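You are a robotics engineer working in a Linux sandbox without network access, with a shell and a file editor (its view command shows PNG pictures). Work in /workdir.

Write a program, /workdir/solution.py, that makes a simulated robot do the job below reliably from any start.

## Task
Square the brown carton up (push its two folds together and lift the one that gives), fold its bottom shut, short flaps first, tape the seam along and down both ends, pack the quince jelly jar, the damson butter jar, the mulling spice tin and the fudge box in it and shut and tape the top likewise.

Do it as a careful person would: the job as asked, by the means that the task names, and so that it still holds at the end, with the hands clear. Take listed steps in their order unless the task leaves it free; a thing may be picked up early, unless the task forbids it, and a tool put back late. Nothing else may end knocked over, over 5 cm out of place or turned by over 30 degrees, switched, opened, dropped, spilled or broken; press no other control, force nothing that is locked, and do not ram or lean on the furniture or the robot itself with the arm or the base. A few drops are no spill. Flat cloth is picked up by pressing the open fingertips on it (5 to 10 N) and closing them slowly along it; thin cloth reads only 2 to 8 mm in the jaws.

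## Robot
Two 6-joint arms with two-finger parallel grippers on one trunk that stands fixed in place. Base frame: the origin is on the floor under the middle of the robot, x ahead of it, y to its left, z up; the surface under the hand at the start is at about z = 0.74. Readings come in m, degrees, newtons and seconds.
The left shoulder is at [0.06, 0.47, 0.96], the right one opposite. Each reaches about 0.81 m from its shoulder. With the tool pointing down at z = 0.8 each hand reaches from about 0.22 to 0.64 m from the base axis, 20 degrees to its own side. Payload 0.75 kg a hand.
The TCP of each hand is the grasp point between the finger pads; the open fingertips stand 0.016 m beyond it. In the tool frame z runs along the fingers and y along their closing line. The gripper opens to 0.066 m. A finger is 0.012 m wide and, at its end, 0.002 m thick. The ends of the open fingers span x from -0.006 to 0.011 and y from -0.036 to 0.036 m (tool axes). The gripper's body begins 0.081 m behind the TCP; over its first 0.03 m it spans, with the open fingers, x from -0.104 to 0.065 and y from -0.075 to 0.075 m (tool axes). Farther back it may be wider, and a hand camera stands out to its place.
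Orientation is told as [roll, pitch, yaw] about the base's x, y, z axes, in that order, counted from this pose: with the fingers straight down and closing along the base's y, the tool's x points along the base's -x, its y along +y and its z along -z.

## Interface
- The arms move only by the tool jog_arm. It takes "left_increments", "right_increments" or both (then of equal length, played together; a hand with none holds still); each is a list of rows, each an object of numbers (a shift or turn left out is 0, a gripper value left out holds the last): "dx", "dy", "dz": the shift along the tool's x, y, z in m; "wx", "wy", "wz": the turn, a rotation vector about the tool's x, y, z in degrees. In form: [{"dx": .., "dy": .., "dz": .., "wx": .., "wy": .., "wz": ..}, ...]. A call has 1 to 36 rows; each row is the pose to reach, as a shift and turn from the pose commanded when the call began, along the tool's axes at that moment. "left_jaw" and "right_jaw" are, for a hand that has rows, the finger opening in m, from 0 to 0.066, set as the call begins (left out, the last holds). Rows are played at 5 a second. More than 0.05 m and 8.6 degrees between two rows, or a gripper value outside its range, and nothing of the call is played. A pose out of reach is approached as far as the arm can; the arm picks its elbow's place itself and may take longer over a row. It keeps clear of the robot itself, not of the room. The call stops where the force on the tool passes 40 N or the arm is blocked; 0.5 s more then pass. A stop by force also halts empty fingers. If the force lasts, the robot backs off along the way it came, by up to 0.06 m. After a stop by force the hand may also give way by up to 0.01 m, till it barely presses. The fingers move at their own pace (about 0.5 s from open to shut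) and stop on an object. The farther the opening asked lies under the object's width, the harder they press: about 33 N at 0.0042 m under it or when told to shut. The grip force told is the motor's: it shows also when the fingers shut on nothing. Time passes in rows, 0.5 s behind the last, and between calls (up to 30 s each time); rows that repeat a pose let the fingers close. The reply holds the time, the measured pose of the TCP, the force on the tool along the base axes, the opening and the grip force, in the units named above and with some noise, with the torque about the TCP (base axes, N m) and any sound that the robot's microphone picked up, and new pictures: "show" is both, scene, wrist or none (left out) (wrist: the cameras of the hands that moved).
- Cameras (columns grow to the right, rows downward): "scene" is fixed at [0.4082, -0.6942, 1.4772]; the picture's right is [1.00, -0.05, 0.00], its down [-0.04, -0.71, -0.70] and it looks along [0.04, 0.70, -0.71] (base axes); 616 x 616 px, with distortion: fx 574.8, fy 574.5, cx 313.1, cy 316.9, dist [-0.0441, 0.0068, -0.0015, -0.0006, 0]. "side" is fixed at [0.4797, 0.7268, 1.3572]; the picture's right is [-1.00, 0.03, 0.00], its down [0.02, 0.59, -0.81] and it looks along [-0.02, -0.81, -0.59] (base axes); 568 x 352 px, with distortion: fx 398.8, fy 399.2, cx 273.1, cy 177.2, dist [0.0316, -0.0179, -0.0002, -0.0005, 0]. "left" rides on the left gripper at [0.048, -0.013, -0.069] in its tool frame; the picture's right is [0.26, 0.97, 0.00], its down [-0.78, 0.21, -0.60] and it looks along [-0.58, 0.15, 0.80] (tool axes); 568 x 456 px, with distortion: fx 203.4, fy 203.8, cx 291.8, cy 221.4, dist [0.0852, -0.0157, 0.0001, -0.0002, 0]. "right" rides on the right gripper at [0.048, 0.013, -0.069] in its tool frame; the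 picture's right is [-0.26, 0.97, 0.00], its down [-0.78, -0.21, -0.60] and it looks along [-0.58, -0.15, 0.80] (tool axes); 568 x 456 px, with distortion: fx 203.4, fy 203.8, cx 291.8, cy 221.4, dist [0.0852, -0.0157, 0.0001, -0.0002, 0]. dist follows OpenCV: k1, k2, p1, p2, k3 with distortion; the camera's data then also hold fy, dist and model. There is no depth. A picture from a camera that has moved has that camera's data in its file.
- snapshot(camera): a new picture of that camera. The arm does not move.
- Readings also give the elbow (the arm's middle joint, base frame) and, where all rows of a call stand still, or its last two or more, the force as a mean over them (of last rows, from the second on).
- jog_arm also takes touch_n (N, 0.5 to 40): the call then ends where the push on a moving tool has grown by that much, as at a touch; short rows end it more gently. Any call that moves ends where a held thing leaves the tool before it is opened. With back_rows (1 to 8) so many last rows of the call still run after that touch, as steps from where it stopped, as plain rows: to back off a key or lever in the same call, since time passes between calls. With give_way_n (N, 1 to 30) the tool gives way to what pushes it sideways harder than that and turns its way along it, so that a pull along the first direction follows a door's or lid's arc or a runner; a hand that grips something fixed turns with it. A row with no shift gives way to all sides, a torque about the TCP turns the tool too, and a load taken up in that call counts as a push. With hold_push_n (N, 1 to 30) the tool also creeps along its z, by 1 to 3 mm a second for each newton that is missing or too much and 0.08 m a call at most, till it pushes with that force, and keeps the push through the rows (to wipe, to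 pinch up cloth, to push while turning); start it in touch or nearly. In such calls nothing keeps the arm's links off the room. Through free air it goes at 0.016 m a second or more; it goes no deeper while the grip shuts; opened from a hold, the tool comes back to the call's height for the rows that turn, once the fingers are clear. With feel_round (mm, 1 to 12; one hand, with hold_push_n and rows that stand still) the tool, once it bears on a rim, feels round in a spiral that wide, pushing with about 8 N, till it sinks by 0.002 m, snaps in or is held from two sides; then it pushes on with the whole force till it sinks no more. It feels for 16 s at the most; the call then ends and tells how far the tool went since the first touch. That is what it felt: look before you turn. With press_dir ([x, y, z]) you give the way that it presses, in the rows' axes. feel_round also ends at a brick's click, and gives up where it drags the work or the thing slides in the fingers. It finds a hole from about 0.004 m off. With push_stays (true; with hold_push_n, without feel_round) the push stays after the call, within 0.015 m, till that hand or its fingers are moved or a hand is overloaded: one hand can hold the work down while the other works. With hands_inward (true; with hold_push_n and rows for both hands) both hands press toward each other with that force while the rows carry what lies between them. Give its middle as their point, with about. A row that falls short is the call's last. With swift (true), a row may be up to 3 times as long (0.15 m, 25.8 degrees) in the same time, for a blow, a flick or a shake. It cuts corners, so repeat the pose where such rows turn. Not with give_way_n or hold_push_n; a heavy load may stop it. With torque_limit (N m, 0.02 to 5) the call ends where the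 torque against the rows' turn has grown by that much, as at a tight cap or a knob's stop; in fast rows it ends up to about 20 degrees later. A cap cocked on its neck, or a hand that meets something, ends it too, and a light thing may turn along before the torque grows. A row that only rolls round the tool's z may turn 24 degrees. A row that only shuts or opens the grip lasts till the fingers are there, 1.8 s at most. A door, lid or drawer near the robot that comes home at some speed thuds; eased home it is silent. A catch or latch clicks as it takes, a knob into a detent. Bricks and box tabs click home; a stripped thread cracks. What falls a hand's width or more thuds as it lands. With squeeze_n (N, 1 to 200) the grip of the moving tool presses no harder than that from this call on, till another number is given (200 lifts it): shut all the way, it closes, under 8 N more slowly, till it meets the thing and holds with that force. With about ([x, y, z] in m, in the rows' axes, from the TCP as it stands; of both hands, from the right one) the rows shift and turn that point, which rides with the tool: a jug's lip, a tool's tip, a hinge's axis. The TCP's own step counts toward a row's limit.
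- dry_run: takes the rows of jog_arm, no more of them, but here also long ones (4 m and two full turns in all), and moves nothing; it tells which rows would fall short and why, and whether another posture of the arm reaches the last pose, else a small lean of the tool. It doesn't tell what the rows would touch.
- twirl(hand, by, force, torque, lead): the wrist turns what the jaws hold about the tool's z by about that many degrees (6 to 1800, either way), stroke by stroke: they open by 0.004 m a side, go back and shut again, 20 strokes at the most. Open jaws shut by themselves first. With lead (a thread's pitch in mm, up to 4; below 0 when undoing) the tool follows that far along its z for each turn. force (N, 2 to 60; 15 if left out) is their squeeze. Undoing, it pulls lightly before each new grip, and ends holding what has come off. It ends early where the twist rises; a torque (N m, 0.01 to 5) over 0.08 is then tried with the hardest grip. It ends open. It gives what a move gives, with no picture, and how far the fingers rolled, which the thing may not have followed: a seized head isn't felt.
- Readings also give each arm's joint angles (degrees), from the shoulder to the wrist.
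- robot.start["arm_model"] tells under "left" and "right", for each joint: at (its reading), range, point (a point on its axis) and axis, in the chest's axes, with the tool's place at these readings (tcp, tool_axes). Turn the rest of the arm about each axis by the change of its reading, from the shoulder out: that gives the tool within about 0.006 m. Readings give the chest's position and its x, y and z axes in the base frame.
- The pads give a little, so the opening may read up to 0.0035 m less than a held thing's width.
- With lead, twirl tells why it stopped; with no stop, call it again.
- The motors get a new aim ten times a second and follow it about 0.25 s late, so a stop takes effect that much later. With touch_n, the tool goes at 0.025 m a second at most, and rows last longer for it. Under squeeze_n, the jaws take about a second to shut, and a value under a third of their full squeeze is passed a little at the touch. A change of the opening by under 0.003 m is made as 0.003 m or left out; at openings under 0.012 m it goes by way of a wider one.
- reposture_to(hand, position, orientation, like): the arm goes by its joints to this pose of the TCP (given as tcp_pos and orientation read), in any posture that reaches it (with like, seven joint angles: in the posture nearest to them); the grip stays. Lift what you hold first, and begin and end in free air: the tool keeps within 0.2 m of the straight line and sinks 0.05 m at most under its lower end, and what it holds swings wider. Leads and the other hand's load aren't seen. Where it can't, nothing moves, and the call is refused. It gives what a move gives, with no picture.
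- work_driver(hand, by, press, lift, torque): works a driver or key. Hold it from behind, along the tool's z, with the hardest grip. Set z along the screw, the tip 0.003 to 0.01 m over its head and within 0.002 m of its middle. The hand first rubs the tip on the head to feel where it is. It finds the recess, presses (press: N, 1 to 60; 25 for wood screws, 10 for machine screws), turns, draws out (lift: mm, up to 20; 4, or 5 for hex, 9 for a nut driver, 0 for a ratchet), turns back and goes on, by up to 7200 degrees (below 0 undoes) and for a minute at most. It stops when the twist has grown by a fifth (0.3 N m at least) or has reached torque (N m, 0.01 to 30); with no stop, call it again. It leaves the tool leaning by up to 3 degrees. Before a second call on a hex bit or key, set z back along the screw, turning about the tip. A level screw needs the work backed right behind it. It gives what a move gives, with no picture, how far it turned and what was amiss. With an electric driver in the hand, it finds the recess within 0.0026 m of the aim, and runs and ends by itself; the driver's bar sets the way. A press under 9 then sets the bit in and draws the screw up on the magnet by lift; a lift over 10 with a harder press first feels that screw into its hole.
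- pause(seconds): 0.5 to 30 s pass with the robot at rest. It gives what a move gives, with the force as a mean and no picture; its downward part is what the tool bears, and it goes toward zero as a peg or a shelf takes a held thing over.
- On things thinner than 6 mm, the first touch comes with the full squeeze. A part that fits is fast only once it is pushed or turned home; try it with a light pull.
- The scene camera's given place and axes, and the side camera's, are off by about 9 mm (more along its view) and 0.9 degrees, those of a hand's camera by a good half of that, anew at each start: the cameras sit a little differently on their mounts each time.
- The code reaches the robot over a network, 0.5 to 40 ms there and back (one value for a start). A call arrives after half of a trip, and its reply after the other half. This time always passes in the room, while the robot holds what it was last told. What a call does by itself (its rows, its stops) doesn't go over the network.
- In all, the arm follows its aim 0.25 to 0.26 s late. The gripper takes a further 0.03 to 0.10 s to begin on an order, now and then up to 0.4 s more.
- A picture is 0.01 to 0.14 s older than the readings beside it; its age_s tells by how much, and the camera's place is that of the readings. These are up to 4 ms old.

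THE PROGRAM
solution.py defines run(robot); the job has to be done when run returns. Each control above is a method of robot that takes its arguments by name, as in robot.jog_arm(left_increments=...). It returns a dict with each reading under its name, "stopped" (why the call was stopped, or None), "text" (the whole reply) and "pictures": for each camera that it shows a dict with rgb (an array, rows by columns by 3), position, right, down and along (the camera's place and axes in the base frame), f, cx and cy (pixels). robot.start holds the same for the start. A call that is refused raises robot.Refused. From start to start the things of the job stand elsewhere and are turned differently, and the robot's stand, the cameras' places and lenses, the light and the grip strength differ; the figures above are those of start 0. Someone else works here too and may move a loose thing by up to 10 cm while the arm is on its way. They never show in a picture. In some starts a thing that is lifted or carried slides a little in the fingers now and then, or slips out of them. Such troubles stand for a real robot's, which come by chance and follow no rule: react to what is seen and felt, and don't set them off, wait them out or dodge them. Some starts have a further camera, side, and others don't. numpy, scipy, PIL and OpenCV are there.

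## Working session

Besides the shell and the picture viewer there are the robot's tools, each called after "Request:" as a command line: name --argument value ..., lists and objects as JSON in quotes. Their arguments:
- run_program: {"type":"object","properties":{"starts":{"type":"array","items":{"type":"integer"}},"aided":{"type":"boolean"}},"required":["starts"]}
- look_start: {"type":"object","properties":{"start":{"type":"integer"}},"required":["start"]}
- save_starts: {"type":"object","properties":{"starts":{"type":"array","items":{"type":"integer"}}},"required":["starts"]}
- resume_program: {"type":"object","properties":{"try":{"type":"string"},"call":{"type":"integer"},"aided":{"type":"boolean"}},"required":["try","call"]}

Start 0 reads:
time: 0.0
left_tcp_pos: [0.3251, 0.1421, 1.0564]
left_orientation: [0.6, 0.4, 0.0]
left_wrist_force: [0.3, -1.2, 0.0]
left_ft_torque: [0.05, 0.05, 0.0]
left_grip_width: 0.0661
left_grasp_force: 0.0
left_joint angles: [51.1, 12.8, 0.0, 74.0, 0.0, 94.0, 51.0]
left_elbow: [0.138, 0.373, 1.2392]
right_tcp_pos: [0.3402, -0.0958, 0.9706]
right_orientation: [-0.7, 0.5, 0.1]
right_wrist_force: [0.3, 0.0, 0.2]
right_ft_torque: [-0.01, -0.03, 0.0]
right_grip_width: 0.0661
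right_grasp_force: 0.0
right_joint angles: [53.2, 23.3, 0.0, 74.7, 0.0, 82.8, 53.1]
right_elbow: [0.1639, -0.3309, 1.212]
chest position: [-0.0001, -0.0001, 0.9598]
chest axes: [[1.0, -0.0002, 0.0], [0.0002, 1.0, 0.0], [0.0, 0.0, 1.0]]
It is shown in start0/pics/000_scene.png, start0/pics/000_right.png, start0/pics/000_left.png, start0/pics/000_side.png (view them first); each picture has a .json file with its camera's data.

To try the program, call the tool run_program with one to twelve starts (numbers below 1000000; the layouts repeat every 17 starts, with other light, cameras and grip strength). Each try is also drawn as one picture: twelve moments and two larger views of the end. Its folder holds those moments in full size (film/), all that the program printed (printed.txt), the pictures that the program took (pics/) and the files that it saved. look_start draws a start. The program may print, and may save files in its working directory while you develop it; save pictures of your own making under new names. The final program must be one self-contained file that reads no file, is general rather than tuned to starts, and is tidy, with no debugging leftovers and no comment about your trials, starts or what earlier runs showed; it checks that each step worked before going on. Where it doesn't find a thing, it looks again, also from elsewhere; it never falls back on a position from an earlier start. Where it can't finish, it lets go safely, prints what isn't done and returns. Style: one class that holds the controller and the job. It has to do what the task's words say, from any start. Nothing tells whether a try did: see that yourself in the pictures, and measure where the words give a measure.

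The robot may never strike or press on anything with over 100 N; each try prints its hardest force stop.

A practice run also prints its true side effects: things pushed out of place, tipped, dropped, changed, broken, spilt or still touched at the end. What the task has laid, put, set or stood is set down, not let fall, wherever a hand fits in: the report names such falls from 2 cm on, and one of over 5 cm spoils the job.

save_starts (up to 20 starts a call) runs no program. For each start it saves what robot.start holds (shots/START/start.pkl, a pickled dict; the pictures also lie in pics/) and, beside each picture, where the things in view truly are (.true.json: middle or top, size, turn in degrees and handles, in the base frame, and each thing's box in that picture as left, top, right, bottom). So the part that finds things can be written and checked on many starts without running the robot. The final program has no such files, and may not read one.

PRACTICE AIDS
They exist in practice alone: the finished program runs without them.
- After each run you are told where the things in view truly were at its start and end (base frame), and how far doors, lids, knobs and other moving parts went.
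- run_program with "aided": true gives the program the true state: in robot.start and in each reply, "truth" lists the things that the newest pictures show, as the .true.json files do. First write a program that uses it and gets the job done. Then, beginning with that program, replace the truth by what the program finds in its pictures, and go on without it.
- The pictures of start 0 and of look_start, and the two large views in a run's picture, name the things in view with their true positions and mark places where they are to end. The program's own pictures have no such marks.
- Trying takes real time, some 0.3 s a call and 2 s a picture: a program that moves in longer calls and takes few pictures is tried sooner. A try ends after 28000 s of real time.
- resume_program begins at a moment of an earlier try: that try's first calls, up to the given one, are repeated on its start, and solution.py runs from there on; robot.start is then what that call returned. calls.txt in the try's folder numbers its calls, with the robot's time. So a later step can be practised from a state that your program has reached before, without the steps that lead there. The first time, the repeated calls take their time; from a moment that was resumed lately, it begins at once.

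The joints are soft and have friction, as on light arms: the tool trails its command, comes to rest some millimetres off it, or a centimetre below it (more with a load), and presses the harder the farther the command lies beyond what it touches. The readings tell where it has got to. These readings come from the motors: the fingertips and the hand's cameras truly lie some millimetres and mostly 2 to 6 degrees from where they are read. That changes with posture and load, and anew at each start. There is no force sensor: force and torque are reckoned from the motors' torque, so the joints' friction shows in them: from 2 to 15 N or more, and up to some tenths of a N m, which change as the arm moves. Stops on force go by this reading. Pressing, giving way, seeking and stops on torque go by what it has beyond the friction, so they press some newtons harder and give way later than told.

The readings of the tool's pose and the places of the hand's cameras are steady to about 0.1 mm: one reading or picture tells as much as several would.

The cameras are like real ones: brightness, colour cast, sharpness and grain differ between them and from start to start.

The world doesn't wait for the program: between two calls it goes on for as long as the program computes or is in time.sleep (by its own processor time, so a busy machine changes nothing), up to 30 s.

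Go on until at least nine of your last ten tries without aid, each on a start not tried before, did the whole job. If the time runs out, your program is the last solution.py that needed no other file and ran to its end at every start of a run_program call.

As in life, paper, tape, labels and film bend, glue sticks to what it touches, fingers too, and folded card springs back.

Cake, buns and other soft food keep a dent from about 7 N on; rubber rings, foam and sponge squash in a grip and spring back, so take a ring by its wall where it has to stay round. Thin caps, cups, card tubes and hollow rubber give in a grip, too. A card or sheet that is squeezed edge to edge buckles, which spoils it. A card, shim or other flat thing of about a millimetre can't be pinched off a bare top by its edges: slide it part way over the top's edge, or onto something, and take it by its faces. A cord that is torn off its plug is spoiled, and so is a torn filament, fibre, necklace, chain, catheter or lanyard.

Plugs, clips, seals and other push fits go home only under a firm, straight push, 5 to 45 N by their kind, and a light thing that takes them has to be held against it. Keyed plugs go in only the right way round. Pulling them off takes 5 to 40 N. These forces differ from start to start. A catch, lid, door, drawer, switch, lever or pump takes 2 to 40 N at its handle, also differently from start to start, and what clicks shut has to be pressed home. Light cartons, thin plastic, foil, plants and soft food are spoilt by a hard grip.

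```bash
cd /workdir; ls -laR . | head -50; nproc; free -g; python3 -V
```

```text
.:
total 16
drwxr-xr-x  4 agent agent 4096 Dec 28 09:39 .
drwxr-xr-x 22 root  root  4096 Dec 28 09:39 ..
drwxr-xr-x  2 agent agent 4096 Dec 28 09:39 pics
drwxr-xr-x  3 agent agent 4096 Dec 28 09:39 start0

./pics:
total 8
drwxr-xr-x 2 agent agent 4096 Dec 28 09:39 .
drwxr-xr-x 4 agent agent 4096 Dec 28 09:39 ..

./start0:
total 12
drwxr-xr-x 3 agent agent 4096 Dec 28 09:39 .
drwxr-xr-x 4 agent agent 4096 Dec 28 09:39 ..
drwxr-xr-x 2 agent agent 4096 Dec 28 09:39 pics

./start0/pics:
total 1640
drwxr-xr-x 2 agent agent   4096 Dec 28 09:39 .
drwxr-xr-x 3 agent agent   4096 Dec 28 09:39 ..
-rw-r--r-- 1 agent agent    276 Jan  1  1970 000_left.json
-rw-r--r-- 1 agent agent 419490 Jan  1  1970 000_left.png
-rw-r--r-- 1 agent agent    278 Jan  1  1970 000_right.json
-rw-r--r-- 1 agent agent 393186 Jan  1  1970 000_right.png
-rw-r--r-- 1 agent agent    279 Jan  1  1970 000_scene.json
-rw-r--r-- 1 agent agent 505931 Jan  1  1970 000_scene.png
-rw-r--r-- 1 agent agent    277 Jan  1  1970 000_side.json
-rw-r--r-- 1 agent agent 329493 Jan  1  1970 000_side.png
2
               total        used        free      shared  buff/cache   available
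Mem:               3           0           3           0           0           3
Swap:              0           0           0
Python 3.13.15
```

View /workdir/start0/pics/000_scene.png

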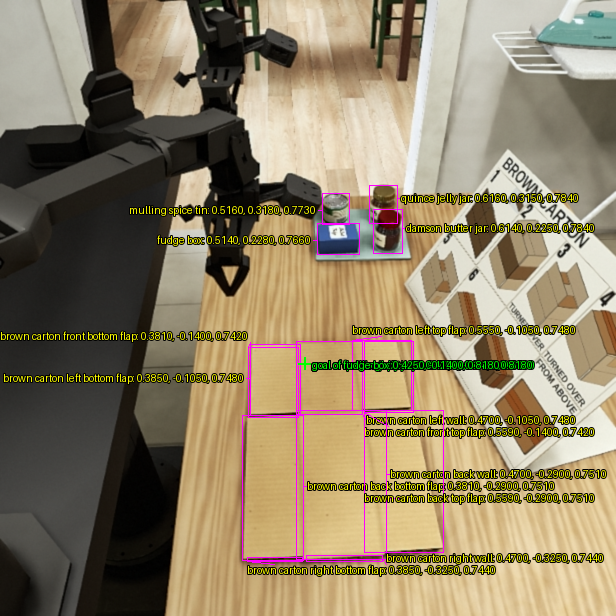

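View /workdir/start0/pics/000_side.png

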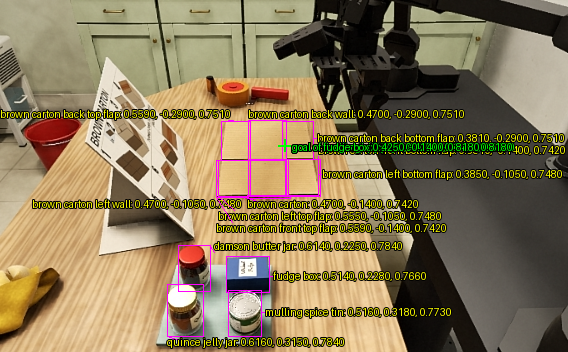

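View /workdir/start0/pics/000_left.png

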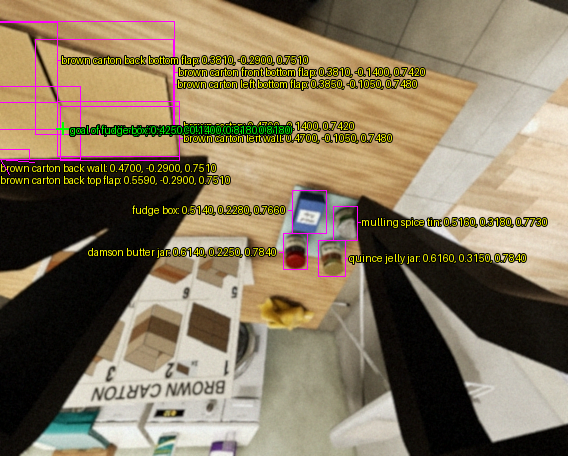

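View /workdir/start0/pics/000_right.png

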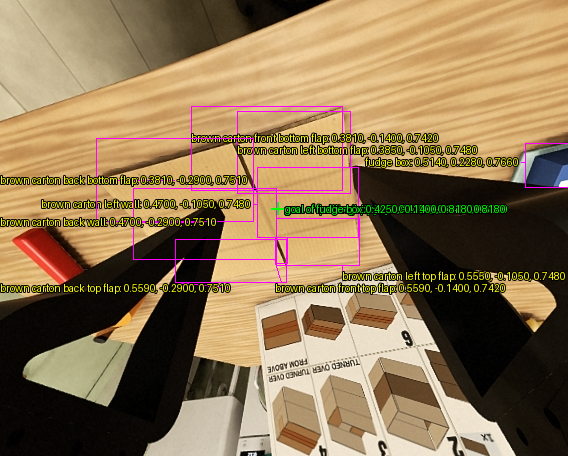

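Request:
save_starts --starts '[0,1,2,3,4,5,6,7,8,9,10,11,12,13,14,15,16]'

```text
shots/0: start.pkl, pics/000_scene.true.json, pics/000_right.true.json, pics/000_left.true.json, pics/000_side.true.json
shots/1: start.pkl, pics/000_scene.true.json, pics/000_right.true.json, pics/000_left.true.json, pics/000_side.true.json
shots/2: start.pkl, pics/000_scene.true.json, pics/000_right.true.json, pics/000_left.true.json, pics/000_side.true.json
shots/3: start.pkl, pics/000_scene.true.json, pics/000_right.true.json, pics/000_left.true.json, pics/000_side.true.json
shots/4: start.pkl, pics/000_scene.true.json, pics/000_right.true.json, pics/000_left.true.json, pics/000_side.true.json
shots/5: start.pkl, pics/000_scene.true.json, pics/000_right.true.json, pics/000_left.true.json, pics/000_side.true.json
shots/6: start.pkl, pics/000_scene.true.json, pics/000_right.true.json, pics/000_left.true.json, pics/000_side.true.json
shots/7: start.pkl, pics/000_scene.true.json, pics/000_right.true.json, pics/000_left.true.json, pics/000_side.true.json
shots/8: start.pkl, pics/000_scene.true.json, pics/000_right.true.json, pics/000_left.true.json, pics/000_side.true.json
shots/9: start.pkl, pics/000_scene.true.json, pics/000_right.true.json, pics/000_left.true.json, pics/000_side.true.json
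shots/10: start.pkl, pics/000_scene.true.json, pics/000_right.true.json, pics/000_left.true.json, pics/000_side.true.json
shots/11: start.pkl, pics/000_scene.true.json, pics/000_right.true.json, pics/000_left.true.json, pics/000_side.true.json
shots/12: start.pkl, pics/000_scene.true.json, pics/000_right.true.json, pics/000_left.true.json, pics/000_side.true.json
shots/13: start.pkl, pics/000_scene.true.json, pics/000_right.true.json, pics/000_left.true.json, pics/000_side.true.json
shots/14: start.pkl, pics/000_scene.true.json, pics/000_right.true.json, pics/000_left.true.json, pics/000_side.true.json
shots/15: start.pkl, pics/000_scene.true.json, pics/000_right.true.json, pics/000_left.true.json, pics/000_side.true.json
shots/16: start.pkl, pics/000_scene.true.json, pics/000_right.true.json, pics/000_left.true.json, pics/000_side.true.json
```

```bash
cd /workdir; cat start0/pics/*.json; ls shots shots/0 shots/0/pics; cat shots/0/pics/*scene*.true.json
```

```text
{"position": [0.2772, 0.1286, 1.1258], "right": [-0.2567, 0.9665, 0.012], "down": [0.7801, 0.1999, 0.5929], "along": [0.5705, 0.1615, -0.8052], "f": 203.4, "cx": 291.8, "cy": 221.4, "fy": 203.8, "dist": [0.0852, -0.0157, 0.0001, -0.0002, 0], "model": "radial", "age_s": 0.034}{"position": [0.2929, -0.0826, 1.0399], "right": [0.2541, 0.967, -0.0138], "down": [0.781, -0.1968, 0.5927], "along": [0.5704, -0.1614, -0.8053], "f": 203.4, "cx": 291.8, "cy": 221.4, "fy": 203.8, "dist": [0.0852, -0.0157, 0.0001, -0.0002, 0], "model": "radial", "age_s": 0.021}{"position": [0.4082, -0.6942, 1.4772], "right": [0.9986, -0.0532, 0.0], "down": [-0.0378, -0.7093, -0.7039], "along": [0.0374, 0.7029, -0.7103], "f": 574.8, "cx": 313.1, "cy": 316.9, "fy": 574.5, "dist": [-0.0441, 0.0068, -0.0015, -0.0006, 0], "model": "radial",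 "age_s": 0.082}{"position": [0.4797, 0.7268, 1.3572], "right": [-0.9995, 0.0308, 0.0], "down": [0.0183, 0.5925, -0.8054], "along": [-0.0248, -0.805, -0.5928], "f": 398.8, "cx": 273.1, "cy": 177.2, "fy": 399.2, "dist": [0.0316, -0.0179, -0.0002, -0.0005, 0], "model": "radial", "age_s": 0.068}shots:
0
1
10
11
12
13
14
15
16
2
3
4
5
6
7
8
9

shots/0:
pics
start.pkl

shots/0/pics:
000_left.json
000_left.png
000_left.true.json
000_right.json
000_right.png
000_right.true.json
000_scene.json
000_scene.png
000_scene.true.json
000_side.json
000_side.png
000_side.true.json
{"time_s": 0.0, "things": [{"name": "brown carton", "centre": [0.47, -0.14, 0.742], "size": [0.22, 0.101, 0.004], "yaw": -90.0, "tilt": 0, "foot_top_z": [0.74, 0.743]}, {"name": "quince jelly jar", "centre": [0.616, 0.315, 0.784], "size": [0.054, 0.054, 0.072], "yaw": -86.0, "tilt": 0, "foot_top_z": [0.748, 0.82], "box": [369, 185, 397, 223]}, {"name": "brown carton inside", "top": [0.425, -0.14, 0.818], "size": [0.208, 0.138], "yaw": -90.0}, {"name": "damson butter jar", "centre": [0.614, 0.225, 0.784], "size": [0.054, 0.054, 0.072], "yaw": -86.0, "tilt": 0, "foot_top_z": [0.748, 0.82], "box": [373, 209, 402, 253]}, {"name": "mulling spice tin", "centre": [0.516, 0.318, 0.773], "size": [0.052, 0.052, 0.05], "yaw": -100.0, "tilt": 0, "foot_top_z": [0.748, 0.798], "box": [322, 193, 349, 224]}, {"name": "fudge box", "centre": [0.514, 0.228, 0.766], "size": [0.052, 0.078, 0.036], "yaw": -89.0, "tilt": 0, "foot_top_z": [0.748, 0.784], "box": [317, 223, 359, 254]}, {"name": "brown carton left bottom flap", "centre": [0.385, -0.105, 0.748], "handles": [[0.355, -0.129, 0.749]], "moves": "turns", "axis": [0.0, -1.0, 0.03], "pivot": [0.423, -0.105, 0.748], "now": 0.0, "shut_open": [90.0, 0.0], "box": [250, 344, 300, 415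]}, {"name": "brown carton front bottom flap", "centre": [0.381, -0.14, 0.742], "handles": [[0.351, -0.104, 0.742]], "moves": "turns", "axis": [0.0, 1.0, 0.0], "pivot": [0.419, -0.14, 0.742], "now": 0.0, "shut_open": [90.0, 0.0], "box": [248, 347, 298, 417]}, {"name": "brown carton left wall", "centre": [0.47, -0.105, 0.748], "moves": "turns", "axis": [-1.0, 0.0, 0.0], "pivot": [0.47, -0.18, 0.749], "now": 2.0, "shut_open": [90.0, 0.0], "box": [296, 341, 362, 414]}, {"name": "brown carton back bottom flap", "centre": [0.381, -0.29, 0.751], "handles": [[0.351, -0.326, 0.751]], "moves": "turns", "axis": [0.0, -1.0, 0.0], "pivot": [0.419, -0.29, 0.751], "now": 0.0, "shut_open": [90.0, 0.0], "box": [242, 415, 303, 560]}, {"name": "brown carton left top flap", "centre": [0.555, -0.105, 0.748], "handles": [[0.585, -0.105, 0.748]], "moves": "turns", "axis": [0.0, 1.0, -0.03], "pivot": [0.517, -0.105, 0.748], "now": 0.0, "shut_open": [90.0, 0.0], "box": [352, 340, 411, 410]}, {"name": "brown carton front top flap", "centre": [0.559, -0.14, 0.742], "handles": [[0.589, -0.14, 0.742]], "moves": "turns", "axis": [0.0, -1.0, 0.0], "pivot": [0.521, -0.14, 0.742], "now": 0.0, "shut_open": [90.0, 0.0], "box": [364, 341, 413, 412]}, {"name": "brown carton back wall", "centre": [0.47, -0.29, 0.751], "moves": "turns", "axis": [-1.0, 0.0, 0.0], "pivot": [0.47, -0.4, 0.749], "now": 178.0, "shut_open": [90.0, 0.0], "box": [296, 410, 386, 559]}, {"name": "brown carton right bottom flap", "centre": [0.385, -0.325, 0.744], "handles": [[0.355, -0.301, 0.744]], "moves": "turns", "axis": [0.0, 1.0, -0.03], "pivot": [0.423, -0.325, 0.744], "now": -0.0, "shut_open": [90.0, 0.0], "box": [247, 557, 302, 561]}, {"name": "brown carton right wall", "centre": [0.47, -0.325, 0.744], "moves": "turns", "axis":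 [-1.0, 0.0, 0.0], "pivot": [0.47, -0.25, 0.743], "now": 2.0, "shut_open": [90.0, 0.0], "box": [306, 555, 382, 561]}, {"name": "brown carton back top flap", "centre": [0.559, -0.29, 0.751], "handles": [[0.589, -0.29, 0.751]], "moves": "turns", "axis": [0.0, 1.0, 0.0], "pivot": [0.521, -0.29, 0.751], "now": 0.0, "shut_open": [90.0, 0.0], "box": [364, 410, 443, 552]}]}
```

```bash
cd /workdir; python3 -c "
import json,pickle
for c in ['scene','side','left','right']:
    d=json.load(open(f'shots/0/pics/000_{c}.true.json'))
    print(c,[t['name'] for t in d['things']])
s=pickle.load(open('shots/0/start.pkl','rb'))
for k,v in s.items():
    if k=='pictures':
        for c,p in v.items(): print(c,{a:(b.shape if hasattr(b,'shape') and a=='rgb' else b) for a,b in p.items()})
    else: print(k,v)
"; pip list 2>/dev/null
```

```text
scene ['brown carton', 'quince jelly jar', 'brown carton inside', 'damson butter jar', 'mulling spice tin', 'fudge box', 'brown carton left bottom flap', 'brown carton front bottom flap', 'brown carton left wall', 'brown carton back bottom flap', 'brown carton left top flap', 'brown carton front top flap', 'brown carton back wall', 'brown carton right bottom flap', 'brown carton right wall', 'brown carton back top flap']
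side ['brown carton', 'quince jelly jar', 'brown carton inside', 'damson butter jar', 'mulling spice tin', 'fudge box', 'brown carton left bottom flap', 'brown carton front bottom flap', 'brown carton left wall', 'brown carton back bottom flap', 'brown carton left top flap', 'brown carton front top flap', 'brown carton back wall', 'brown carton right bottom flap', 'brown carton right wall', 'brown carton back top flap']
left ['brown carton', 'quince jelly jar', 'brown carton inside', 'damson butter jar', 'mulling spice tin', 'fudge box', 'brown carton left bottom flap', 'brown carton front bottom flap', 'brown carton left wall', 'brown carton back bottom flap', 'brown carton left top flap', 'brown carton front top flap', 'brown carton back wall', 'brown carton right bottom flap', 'brown carton right wall', 'brown carton back top flap']
right ['brown carton', 'quince jelly jar', 'brown carton inside', 'damson butter jar', 'mulling spice tin', 'fudge box', 'brown carton left bottom flap', 'brown carton front bottom flap', 'brown carton left wall', 'brown carton back bottom flap', 'brown carton left top flap', 'brown carton front top flap', 'brown carton back wall', 'brown carton right bottom flap', 'brown carton right wall', 'brown carton back top flap']
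stopped None
text time: 0.0
left_tcp_pos: [0.3251, 0.1421, 1.0564]
left_orientation: [0.6, 0.4, 0.0]
left_wrist_force: [0.3, -1.2, 0.0]
left_ft_torque: [0.05, 0.05, 0.0]
left_grip_width: 0.0661
left_grasp_force: 0.0
left_joint angles: [51.1, 12.8, 0.0, 74.0, 0.0, 94.0, 51.0]
left_elbow: [0.138, 0.373, 1.2392]
right_tcp_pos: [0.3402, -0.0958, 0.9706]
right_orientation: [-0.7, 0.5, 0.1]
right_wrist_force: [0.3, 0.0, 0.2]
right_ft_torque: [-0.01, -0.03, 0.0]
right_grip_width: 0.0661
right_grasp_force: 0.0
right_joint angles: [53.2, 23.3, 0.0, 74.7, 0.0, 82.8, 53.1]
right_elbow: [0.1639, -0.3309, 1.212]
chest position: [-0.0001, -0.0001, 0.9598]
chest axes: [[1.0, -0.0002, 0.0], [0.0002, 1.0, 0.0], [0.0, 0.0, 1.0]]
time 0.0
left_tcp_pos [0.3251, 0.1421, 1.0564]
left_orientation [0.6, 0.4, 0.0]
left_wrist_force [0.3, -1.2, 0.0]
left_ft_torque [0.05, 0.05, 0.0]
left_grip_width 0.0661
left_grasp_force 0.0
left_joint angles [51.1, 12.8, 0.0, 74.0, 0.0, 94.0, 51.0]
left_elbow [0.138, 0.373, 1.2392]
right_tcp_pos [0.3402, -0.0958, 0.9706]
right_orientation [-0.7, 0.5, 0.1]
right_wrist_force [0.3, 0.0, 0.2]
right_ft_torque [-0.01, -0.03, 0.0]
right_grip_width 0.0661
right_grasp_force 0.0
right_joint angles [53.2, 23.3, 0.0, 74.7, 0.0, 82.8, 53.1]
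right_elbow [0.1639, -0.3309, 1.212]
chest position [-0.0001, -0.0001, 0.9598]
chest axes [[1.0, -0.0002, 0.0], [0.0002, 1.0, 0.0], [0.0, 0.0, 1.0]]
scene {'position': array([ 0.4082, -0.6942,  1.4772]), 'right': array([ 0.9986, -0.0532,  0.    ]), 'down': array([-0.0378, -0.7093, -0.7039]), 'along': array([ 0.0374,  0.7029, -0.7103]), 'f': 574.8, 'cx': 313.1, 'cy': 316.9, 'fy': 574.5, 'dist': array([-0.0441,  0.0068, -0.0015, -0.0006,  0.    ]), 'model': 'radial', 'age_s': 0.082, 'rgb': (616, 616, 3)}
right {'position': array([ 0.2929, -0.0826,  1.0399]), 'right': array([ 0.2541,  0.967 , -0.0138]), 'down': array([ 0.781 , -0.1968,  0.5927]), 'along': array([ 0.5704, -0.1614, -0.8053]), 'f': 203.4, 'cx': 291.8, 'cy': 221.4, 'fy': 203.8, 'dist': array([ 0.0852, -0.0157,  0.0001, -0.0002,  0.    ]), 'model': 'radial', 'age_s': 0.021, 'rgb': (456, 568, 3)}
left {'position': array([0.2772, 0.1286, 1.1258]), 'right': array([-0.2567,  0.9665,  0.012 ]), 'down': array([0.7801, 0.1999, 0.5929]), 'along': array([ 0.5705,  0.1615, -0.8052]), 'f': 203.4, 'cx': 291.8, 'cy': 221.4, 'fy': 203.8, 'dist': array([ 0.0852, -0.0157,  0.0001, -0.0002,  0.    ]), 'model': 'radial', 'age_s': 0.034, 'rgb': (456, 568, 3)}
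side {'position': array([0.4797, 0.7268, 1.3572]), 'right': array([-0.9995,  0.0308,  0.    ]), 'down': array([ 0.0183,  0.5925, -0.8054]), 'along': array([-0.0248, -0.805 , -0.5928]), 'f': 398.8, 'cx': 273.1, 'cy': 177.2, 'fy': 399.2, 'dist': array([ 0.0316, -0.0179, -0.0002, -0.0005,  0.    ]), 'model': 'radial', 'age_s': 0.068, 'rgb': (352, 568, 3)}
arm_model {'left': {'at': [51.05, 12.81, 0.0, 73.96, -0.02, 93.98, 51.01], 'range': [[-175.0, 175.0], [-104.0, 70.0], [0.0, 0.0], [2.0, 178.0], [-175.0, 175.0], [-105.0, 126.0], [-175.0, 175.0]], 'point': [[0.06, 0.47, -0.048], [0.06, 0.47, 0.0], [0.06, 0.47, 0.0], [0.1383, 0.3731, 0.2793], [0.2638, 0.2178, 0.2906], [0.3266, 0.1402, 0.2962], [0.3258, 0.1413, 0.1915]], 'axis': [[0.0, 0.0, -1.0], [0.7777, 0.6286, 0.0], [0.0, 0.0, 0.0], [0.7777, 0.6286, 0.0], [-0.6276, 0.7765, -0.0563], [0.7777, 0.6287, 0.0003], [0.0081, -0.0104, 0.9999]], 'slides': [False, False, False, False, False, False, False], 'tcp': [0.3251, 0.1423, 0.0965], 'tool_axes': [[-1.0, -0.0001, 0.0073], [0.0, 0.9999, 0.0104], [-0.0073, 0.0104, -0.9999]]}, 'right': {'at': [53.18, 23.28, 0.0, 74.72, 0.0, 82.83, 53.07], 'range': [[-175.0, 175.0], [-104.0, 70.0], [0.0, 0.0], [2.0, 178.0], [-175.0, 175.0], [-105.0, 126.0], [-175.0, 175.0]], 'point': [[0.06, -0.47, -0.0481], [0.06, -0.47, 0.0], [0.06, -0.47, 0.0], [0.1639, -0.3313, 0.252], [0.2826, -0.1727, 0.2242], [0.3419, -0.0935, 0.2103], [0.341, -0.0947, 0.1055]], 'axis': [[0.0, 0.0, 1.0], [-0.8005, 0.5993, 0.0], [0.0, 0.0, 0.0], [-0.8005, 0.5993, 0.0], [0.5935, 0.7927, -0.1392], [-0.8005, 0.5993, -0.0001], [-0.0087, -0.0116, -0.9999]], 'slides': [False, False, False, False, False, False, False], 'tcp': [0.3402, -0.0958, 0.0105], 'tool_axes': [[-1.0, -0.0011, 0.0079], [-0.0012, 0.9999, -0.0116], [-0.0079, -0.0116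, -0.9999]]}}
```

```bash
cd /workdir; python3 -c "
from PIL import Image
for c in ['scene','side']:
    im=Image.open(f'shots/0/pics/000_{c}.png'); print(im.size)
    im.resize((im.width*2,im.height*2),Image.LANCZOS).save(f'/tmp/{c}0.png')
"
```

```text
(616, 616)
(568, 352)
```

View /tmp/scene0.png

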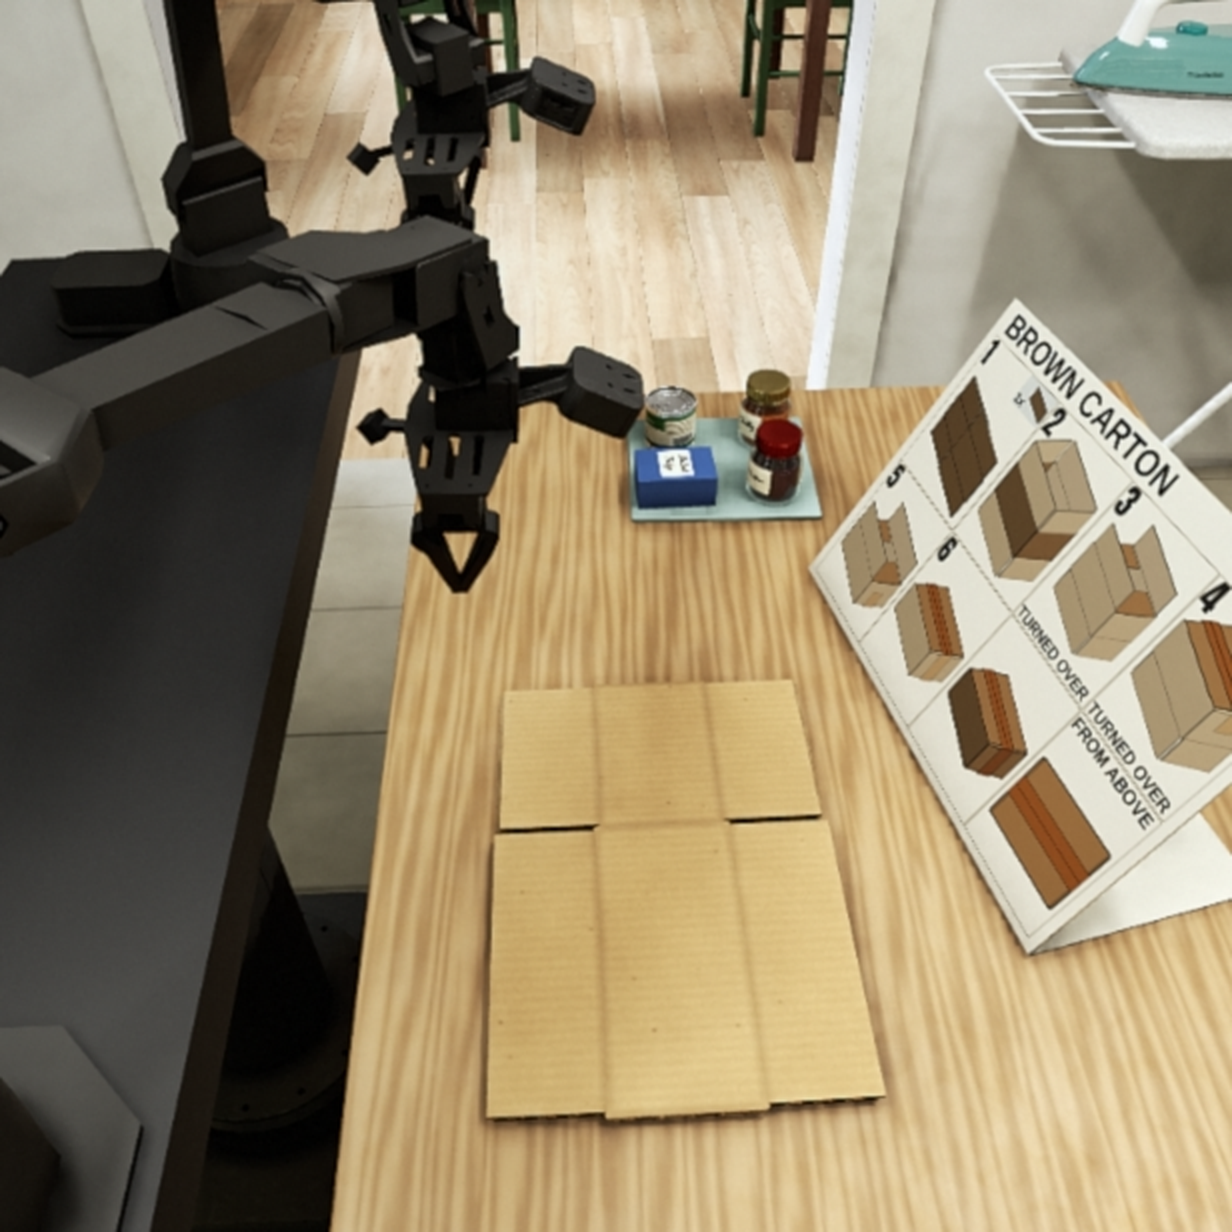

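View /tmp/side0.png

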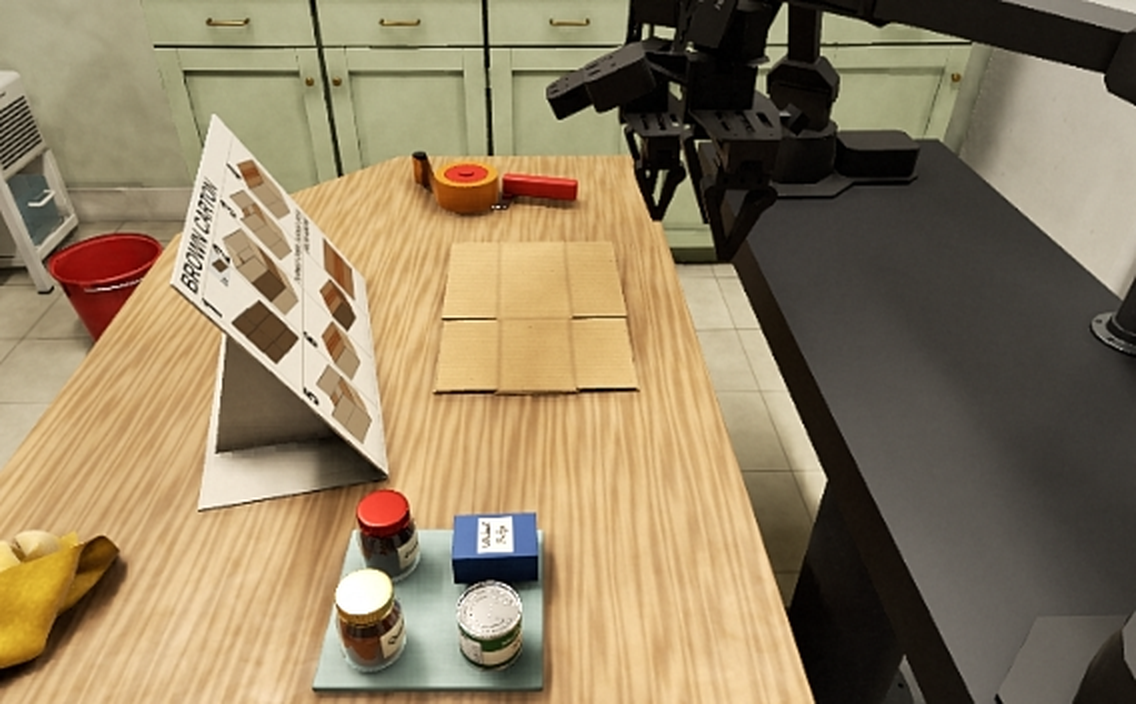

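```bash
cd /workdir; python3 -c "
from PIL import Image
import json
for c,(w,h),n in [('scene',(400,400),5),('side',(500,310),4),('right',(500,400),4)]:
    M=Image.new('RGB',(w*n,h*((17+n-1)//n)))
    for s in range(17):
        try: im=Image.open(f'shots/{s}/pics/000_{c}.png')
        except: continue
        M.paste(im.resize((w,h),Image.LANCZOS),(w*(s%n),h*(s//n)))
    M.save(f'/tmp/all_{c}.png')
for s in range(17):
    T={}
    for c in ['scene','side','left','right']:
        try: d=json.load(open(f'shots/{s}/pics/000_{c}.true.json'))
        except: continue
        for t in d['things']: T[t['name']]=t
    print(s)
    for k,t in T.items():
        if 'size' in t: print('   ',k,t.get('centre',t.get('top')),t['size'],t['yaw'],t.get('foot_top_z'))
"
```

```text
0
    brown carton [0.47, -0.14, 0.742] [0.22, 0.101, 0.004] -90.0 [0.74, 0.743]
    quince jelly jar [0.616, 0.315, 0.784] [0.054, 0.054, 0.072] -86.0 [0.748, 0.82]
    brown carton inside [0.425, -0.14, 0.818] [0.208, 0.138] -90.0 None
    damson butter jar [0.614, 0.225, 0.784] [0.054, 0.054, 0.072] -86.0 [0.748, 0.82]
    mulling spice tin [0.516, 0.318, 0.773] [0.052, 0.052, 0.05] -100.0 [0.748, 0.798]
    fudge box [0.514, 0.228, 0.766] [0.052, 0.078, 0.036] -89.0 [0.748, 0.784]
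1
    brown carton [0.42, -0.14, 0.742] [0.22, 0.101, 0.004] -90.0 [0.74, 0.743]
    quince jelly jar [0.458, 0.311, 0.784] [0.054, 0.054, 0.072] -84.0 [0.748, 0.82]
    brown carton inside [0.375, -0.14, 0.818] [0.208, 0.138] -90.0 None
    damson butter jar [0.459, 0.221, 0.784] [0.054, 0.054, 0.072] -84.0 [0.748, 0.82]
    mulling spice tin [0.358, 0.31, 0.773] [0.052, 0.052, 0.05] -98.0 [0.748, 0.798]
    fudge box [0.359, 0.22, 0.766] [0.052, 0.078, 0.036] -87.0 [0.748, 0.784]
    preserves board [0.409, 0.265, 0.744] [0.17, 0.19, 0.008] -90.0 [0.74, 0.748]
2
    brown carton [0.47, -0.19, 0.742] [0.22, 0.101, 0.004] -90.0 [0.74, 0.743]
    quince jelly jar [0.487, 0.152, 0.784] [0.054, 0.054, 0.072] 154.0 [0.748, 0.82]
    brown carton inside [0.425, -0.19, 0.818] [0.208, 0.138] -90.0 None
    damson butter jar [0.41, 0.199, 0.784] [0.054, 0.054, 0.072] 154.0 [0.748, 0.82]
    mulling spice tin [0.54, 0.237, 0.773] [0.052, 0.052, 0.05] 140.0 [0.748, 0.798]
    fudge box [0.463, 0.284, 0.766] [0.052, 0.078, 0.036] 151.0 [0.748, 0.784]
    preserves board [0.475, 0.218, 0.744] [0.17, 0.19, 0.008] 148.0 [0.74, 0.748]
3
    brown carton [0.37, -0.19, 0.742] [0.22, 0.101, 0.004] -90.0 [0.74, 0.743]
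    quince jelly jar [0.373, 0.185, 0.784] [0.054, 0.054, 0.072] 82.0 [0.748, 0.82]
    brown carton inside [0.325, -0.19, 0.818] [0.208, 0.138] -90.0 None
    damson butter jar [0.395, 0.272, 0.784] [0.054, 0.054, 0.072] 82.0 [0.748, 0.82]
    mulling spice tin [0.47, 0.161, 0.773] [0.052, 0.052, 0.05] 68.0 [0.748, 0.798]
    fudge box [0.492, 0.248, 0.766] [0.052, 0.078, 0.036] 79.0 [0.748, 0.784]
    preserves board [0.432, 0.216, 0.744] [0.17, 0.19, 0.008] 76.0 [0.74, 0.748]
    carton leaflet [0.688, -0.175, 0.873] [0.42, 0.193, 0.265] -90.0 [0.74, 1.005]
4
    brown carton [0.37, -0.04, 0.742] [0.22, 0.101, 0.004] -90.0 [0.74, 0.743]
    quince jelly jar [0.446, 0.358, 0.784] [0.054, 0.054, 0.072] -79.0 [0.748, 0.82]
    brown carton inside [0.325, -0.04, 0.818] [0.208, 0.138] -90.0 None
    damson butter jar [0.453, 0.268, 0.784] [0.054, 0.054, 0.072] -79.0 [0.748, 0.82]
    mulling spice tin [0.347, 0.35, 0.773] [0.052, 0.052, 0.05] -93.0 [0.748, 0.798]
    fudge box [0.354, 0.26, 0.766] [0.052, 0.078, 0.036] -82.0 [0.748, 0.784]
    preserves board [0.4, 0.309, 0.744] [0.17, 0.19, 0.008] -85.0 [0.74, 0.748]
    carton leaflet [0.696, -0.008, 0.873] [0.42, 0.193, 0.265] -107.0 [0.74, 1.005]
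5
    brown carton [0.42, -0.14, 0.742] [0.22, 0.101, 0.004] -90.0 [0.74, 0.743]
    quince jelly jar [0.538, 0.287, 0.784] [0.054, 0.054, 0.072] -96.0 [0.748, 0.82]
    brown carton inside [0.375, -0.14, 0.818] [0.208, 0.138] -90.0 None
    damson butter jar [0.519, 0.199, 0.784] [0.054, 0.054, 0.072] -96.0 [0.748, 0.82]
    mulling spice tin [0.44, 0.308, 0.773] [0.052, 0.052, 0.05] -110.0 [0.748, 0.798]
    fudge box [0.421, 0.22, 0.766] [0.052, 0.078, 0.036] -99.0 [0.748, 0.784]
    preserves board [0.48, 0.254, 0.744] [0.17, 0.19, 0.008] -102.0 [0.74, 0.748]
6
    brown carton [0.37, -0.14, 0.742] [0.22, 0.101, 0.004] -90.0 [0.74, 0.743]
    quince jelly jar [0.354, 0.187, 0.784] [0.054, 0.054, 0.072] -173.0 [0.748, 0.82]
    brown carton inside [0.325, -0.14, 0.818] [0.208, 0.138] -90.0 None
    damson butter jar [0.264, 0.185, 0.784] [0.054, 0.054, 0.072] -173.0 [0.748, 0.82]
    mulling spice tin [0.352, 0.287, 0.773] [0.052, 0.052, 0.05] 173.0 [0.748, 0.798]
    fudge box [0.262, 0.285, 0.766] [0.052, 0.078, 0.036] -176.0 [0.748, 0.784]
7
    brown carton [0.47, -0.09, 0.742] [0.22, 0.101, 0.004] -90.0 [0.74, 0.743]
    quince jelly jar [0.573, 0.348, 0.784] [0.054, 0.054, 0.072] -101.0 [0.748, 0.82]
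    brown carton inside [0.425, -0.09, 0.818] [0.208, 0.138] -90.0 None
    damson butter jar [0.547, 0.262, 0.784] [0.054, 0.054, 0.072] -101.0 [0.748, 0.82]
    mulling spice tin [0.477, 0.376, 0.773] [0.052, 0.052, 0.05] -115.0 [0.748, 0.798]
    fudge box [0.452, 0.29, 0.766] [0.052, 0.078, 0.036] -104.0 [0.748, 0.784]
    preserves board [0.512, 0.319, 0.744] [0.17, 0.19, 0.008] -107.0 [0.74, 0.748]
8
    brown carton [0.42, -0.14, 0.742] [0.22, 0.101, 0.004] -90.0 [0.74, 0.743]
    quince jelly jar [0.514, 0.244, 0.784] [0.054, 0.054, 0.072] -85.0 [0.748, 0.82]
    brown carton inside [0.375, -0.14, 0.818] [0.208, 0.138] -90.0 None
    damson butter jar [0.512, 0.154, 0.784] [0.054, 0.054, 0.072] -85.0 [0.748, 0.82]
    mulling spice tin [0.414, 0.246, 0.773] [0.052, 0.052, 0.05] -99.0 [0.748, 0.798]
    fudge box [0.412, 0.156, 0.766] [0.052, 0.078, 0.036] -88.0 [0.748, 0.784]
9
    brown carton [0.37, -0.19, 0.742] [0.22, 0.101, 0.004] -90.0 [0.74, 0.743]
    quince jelly jar [0.327, 0.146, 0.784] [0.054, 0.054, 0.072] 99.0 [0.748, 0.82]
    brown carton inside [0.325, -0.19, 0.818] [0.208, 0.138] -90.0 None
    damson butter jar [0.322, 0.236, 0.784] [0.054, 0.054, 0.072] 99.0 [0.748, 0.82]
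    mulling spice tin [0.427, 0.152, 0.773] [0.052, 0.052, 0.05] 85.0 [0.748, 0.798]
    fudge box [0.422, 0.242, 0.766] [0.052, 0.078, 0.036] 96.0 [0.748, 0.784]
    preserves board [0.375, 0.194, 0.744] [0.17, 0.19, 0.008] 93.0 [0.74, 0.748]
10
    brown carton [0.37, -0.24, 0.742] [0.22, 0.101, 0.004] -90.0 [0.74, 0.743]
    quince jelly jar [0.421, 0.183, 0.784] [0.054, 0.054, 0.072] -115.0 [0.748, 0.82]
    brown carton inside [0.325, -0.24, 0.818] [0.208, 0.138] -90.0 None
    damson butter jar [0.375, 0.106, 0.784] [0.054, 0.054, 0.072] -115.0 [0.748, 0.82]
    mulling spice tin [0.335, 0.234, 0.773] [0.052, 0.052, 0.05] -129.0 [0.748, 0.798]
    fudge box [0.289, 0.157, 0.766] [0.052, 0.078, 0.036] -118.0 [0.748, 0.784]
    preserves board [0.355, 0.17, 0.744] [0.17, 0.19, 0.008] -121.0 [0.74, 0.748]
11
    brown carton [0.42, -0.04, 0.742] [0.22, 0.101, 0.004] -90.0 [0.74, 0.743]
    quince jelly jar [0.421, 0.304, 0.784] [0.054, 0.054, 0.072] 176.0 [0.748, 0.82]
    brown carton inside [0.375, -0.04, 0.818] [0.208, 0.138] -90.0 None
    damson butter jar [0.333, 0.32, 0.784] [0.054, 0.054, 0.072] 176.0 [0.748, 0.82]
    mulling spice tin [0.439, 0.402, 0.773] [0.052, 0.052, 0.05] 162.0 [0.748, 0.798]
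    fudge box [0.351, 0.418, 0.766] [0.052, 0.078, 0.036] 173.0 [0.748, 0.784]
    preserves board [0.386, 0.361, 0.744] [0.17, 0.19, 0.008] 170.0 [0.74, 0.748]
12
    brown carton [0.37, -0.19, 0.742] [0.22, 0.101, 0.004] -90.0 [0.74, 0.743]
    quince jelly jar [0.354, 0.142, 0.784] [0.054, 0.054, 0.072] 107.0 [0.748, 0.82]
    brown carton inside [0.325, -0.19, 0.818] [0.208, 0.138] -90.0 None
    damson butter jar [0.336, 0.23, 0.784] [0.054, 0.054, 0.072] 107.0 [0.748, 0.82]
    mulling spice tin [0.452, 0.161, 0.773] [0.052, 0.052, 0.05] 93.0 [0.748, 0.798]
    fudge box [0.434, 0.25, 0.766] [0.052, 0.078, 0.036] 104.0 [0.748, 0.784]
    preserves board [0.394, 0.196, 0.744] [0.17, 0.19, 0.008] 101.0 [0.74, 0.748]
    carton leaflet [0.695, -0.234, 0.873] [0.42, 0.193, 0.265] -98.0 [0.74, 1.005]
13
    brown carton [0.37, -0.24, 0.742] [0.22, 0.101, 0.004] -90.0 [0.74, 0.743]
    quince jelly jar [0.508, 0.187, 0.784] [0.054, 0.054, 0.072] -89.0 [0.748, 0.82]
    brown carton inside [0.325, -0.24, 0.818] [0.208, 0.138] -90.0 None
    damson butter jar [0.5, 0.097, 0.784] [0.054, 0.054, 0.072] -89.0 [0.748, 0.82]
    mulling spice tin [0.409, 0.196, 0.773] [0.052, 0.052, 0.05] -103.0 [0.748, 0.798]
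    fudge box [0.401, 0.106, 0.766] [0.052, 0.078, 0.036] -92.0 [0.748, 0.784]
    preserves board [0.454, 0.146, 0.744] [0.17, 0.19, 0.008] -95.0 [0.74, 0.748]
    carton leaflet [0.636, -0.181, 0.873] [0.42, 0.193, 0.265] -89.0 [0.74, 1.005]
14
    brown carton [0.47, -0.14, 0.742] [0.22, 0.101, 0.004] -90.0 [0.74, 0.743]
    quince jelly jar [0.399, 0.205, 0.784] [0.054, 0.054, 0.072] 94.0 [0.748, 0.82]
    brown carton inside [0.425, -0.14, 0.818] [0.208, 0.138] -90.0 None
    damson butter jar [0.402, 0.295, 0.784] [0.054, 0.054, 0.072] 94.0 [0.748, 0.82]
    mulling spice tin [0.499, 0.203, 0.773] [0.052, 0.052, 0.05] 80.0 [0.748, 0.798]
    fudge box [0.502, 0.293, 0.766] [0.052, 0.078, 0.036] 91.0 [0.748, 0.784]
    preserves board [0.45, 0.249, 0.744] [0.17, 0.19, 0.008] 88.0 [0.74, 0.748]
15
    brown carton [0.37, -0.09, 0.742] [0.22, 0.101, 0.004] -90.0 [0.74, 0.743]
    quince jelly jar [0.442, 0.271, 0.784] [0.054, 0.054, 0.072] 91.0 [0.748, 0.82]
    brown carton inside [0.325, -0.09, 0.818] [0.208, 0.138] -90.0 None
    damson butter jar [0.45, 0.36, 0.784] [0.054, 0.054, 0.072] 91.0 [0.748, 0.82]
    mulling spice tin [0.542, 0.262, 0.773] [0.052, 0.052, 0.05] 77.0 [0.748, 0.798]
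    fudge box [0.55, 0.351, 0.766] [0.052, 0.078, 0.036] 88.0 [0.748, 0.784]
    preserves board [0.496, 0.311, 0.744] [0.17, 0.19, 0.008] 85.0 [0.74, 0.748]
16
    brown carton [0.37, -0.19, 0.742] [0.22, 0.101, 0.004] -90.0 [0.74, 0.743]
    quince jelly jar [0.45, 0.175, 0.784] [0.054, 0.054, 0.072] -84.0 [0.748, 0.82]
    brown carton inside [0.325, -0.19, 0.818] [0.208, 0.138] -90.0 None
    damson butter jar [0.45, 0.085, 0.784] [0.054, 0.054, 0.072] -84.0 [0.748, 0.82]
    mulling spice tin [0.35, 0.175, 0.773] [0.052, 0.052, 0.05] -98.0 [0.748, 0.798]
    fudge box [0.35, 0.085, 0.766] [0.052, 0.078, 0.036] -87.0 [0.748, 0.784]
    preserves board [0.4, 0.13, 0.744] [0.17, 0.19, 0.008] -90.0 [0.74, 0.748]
```

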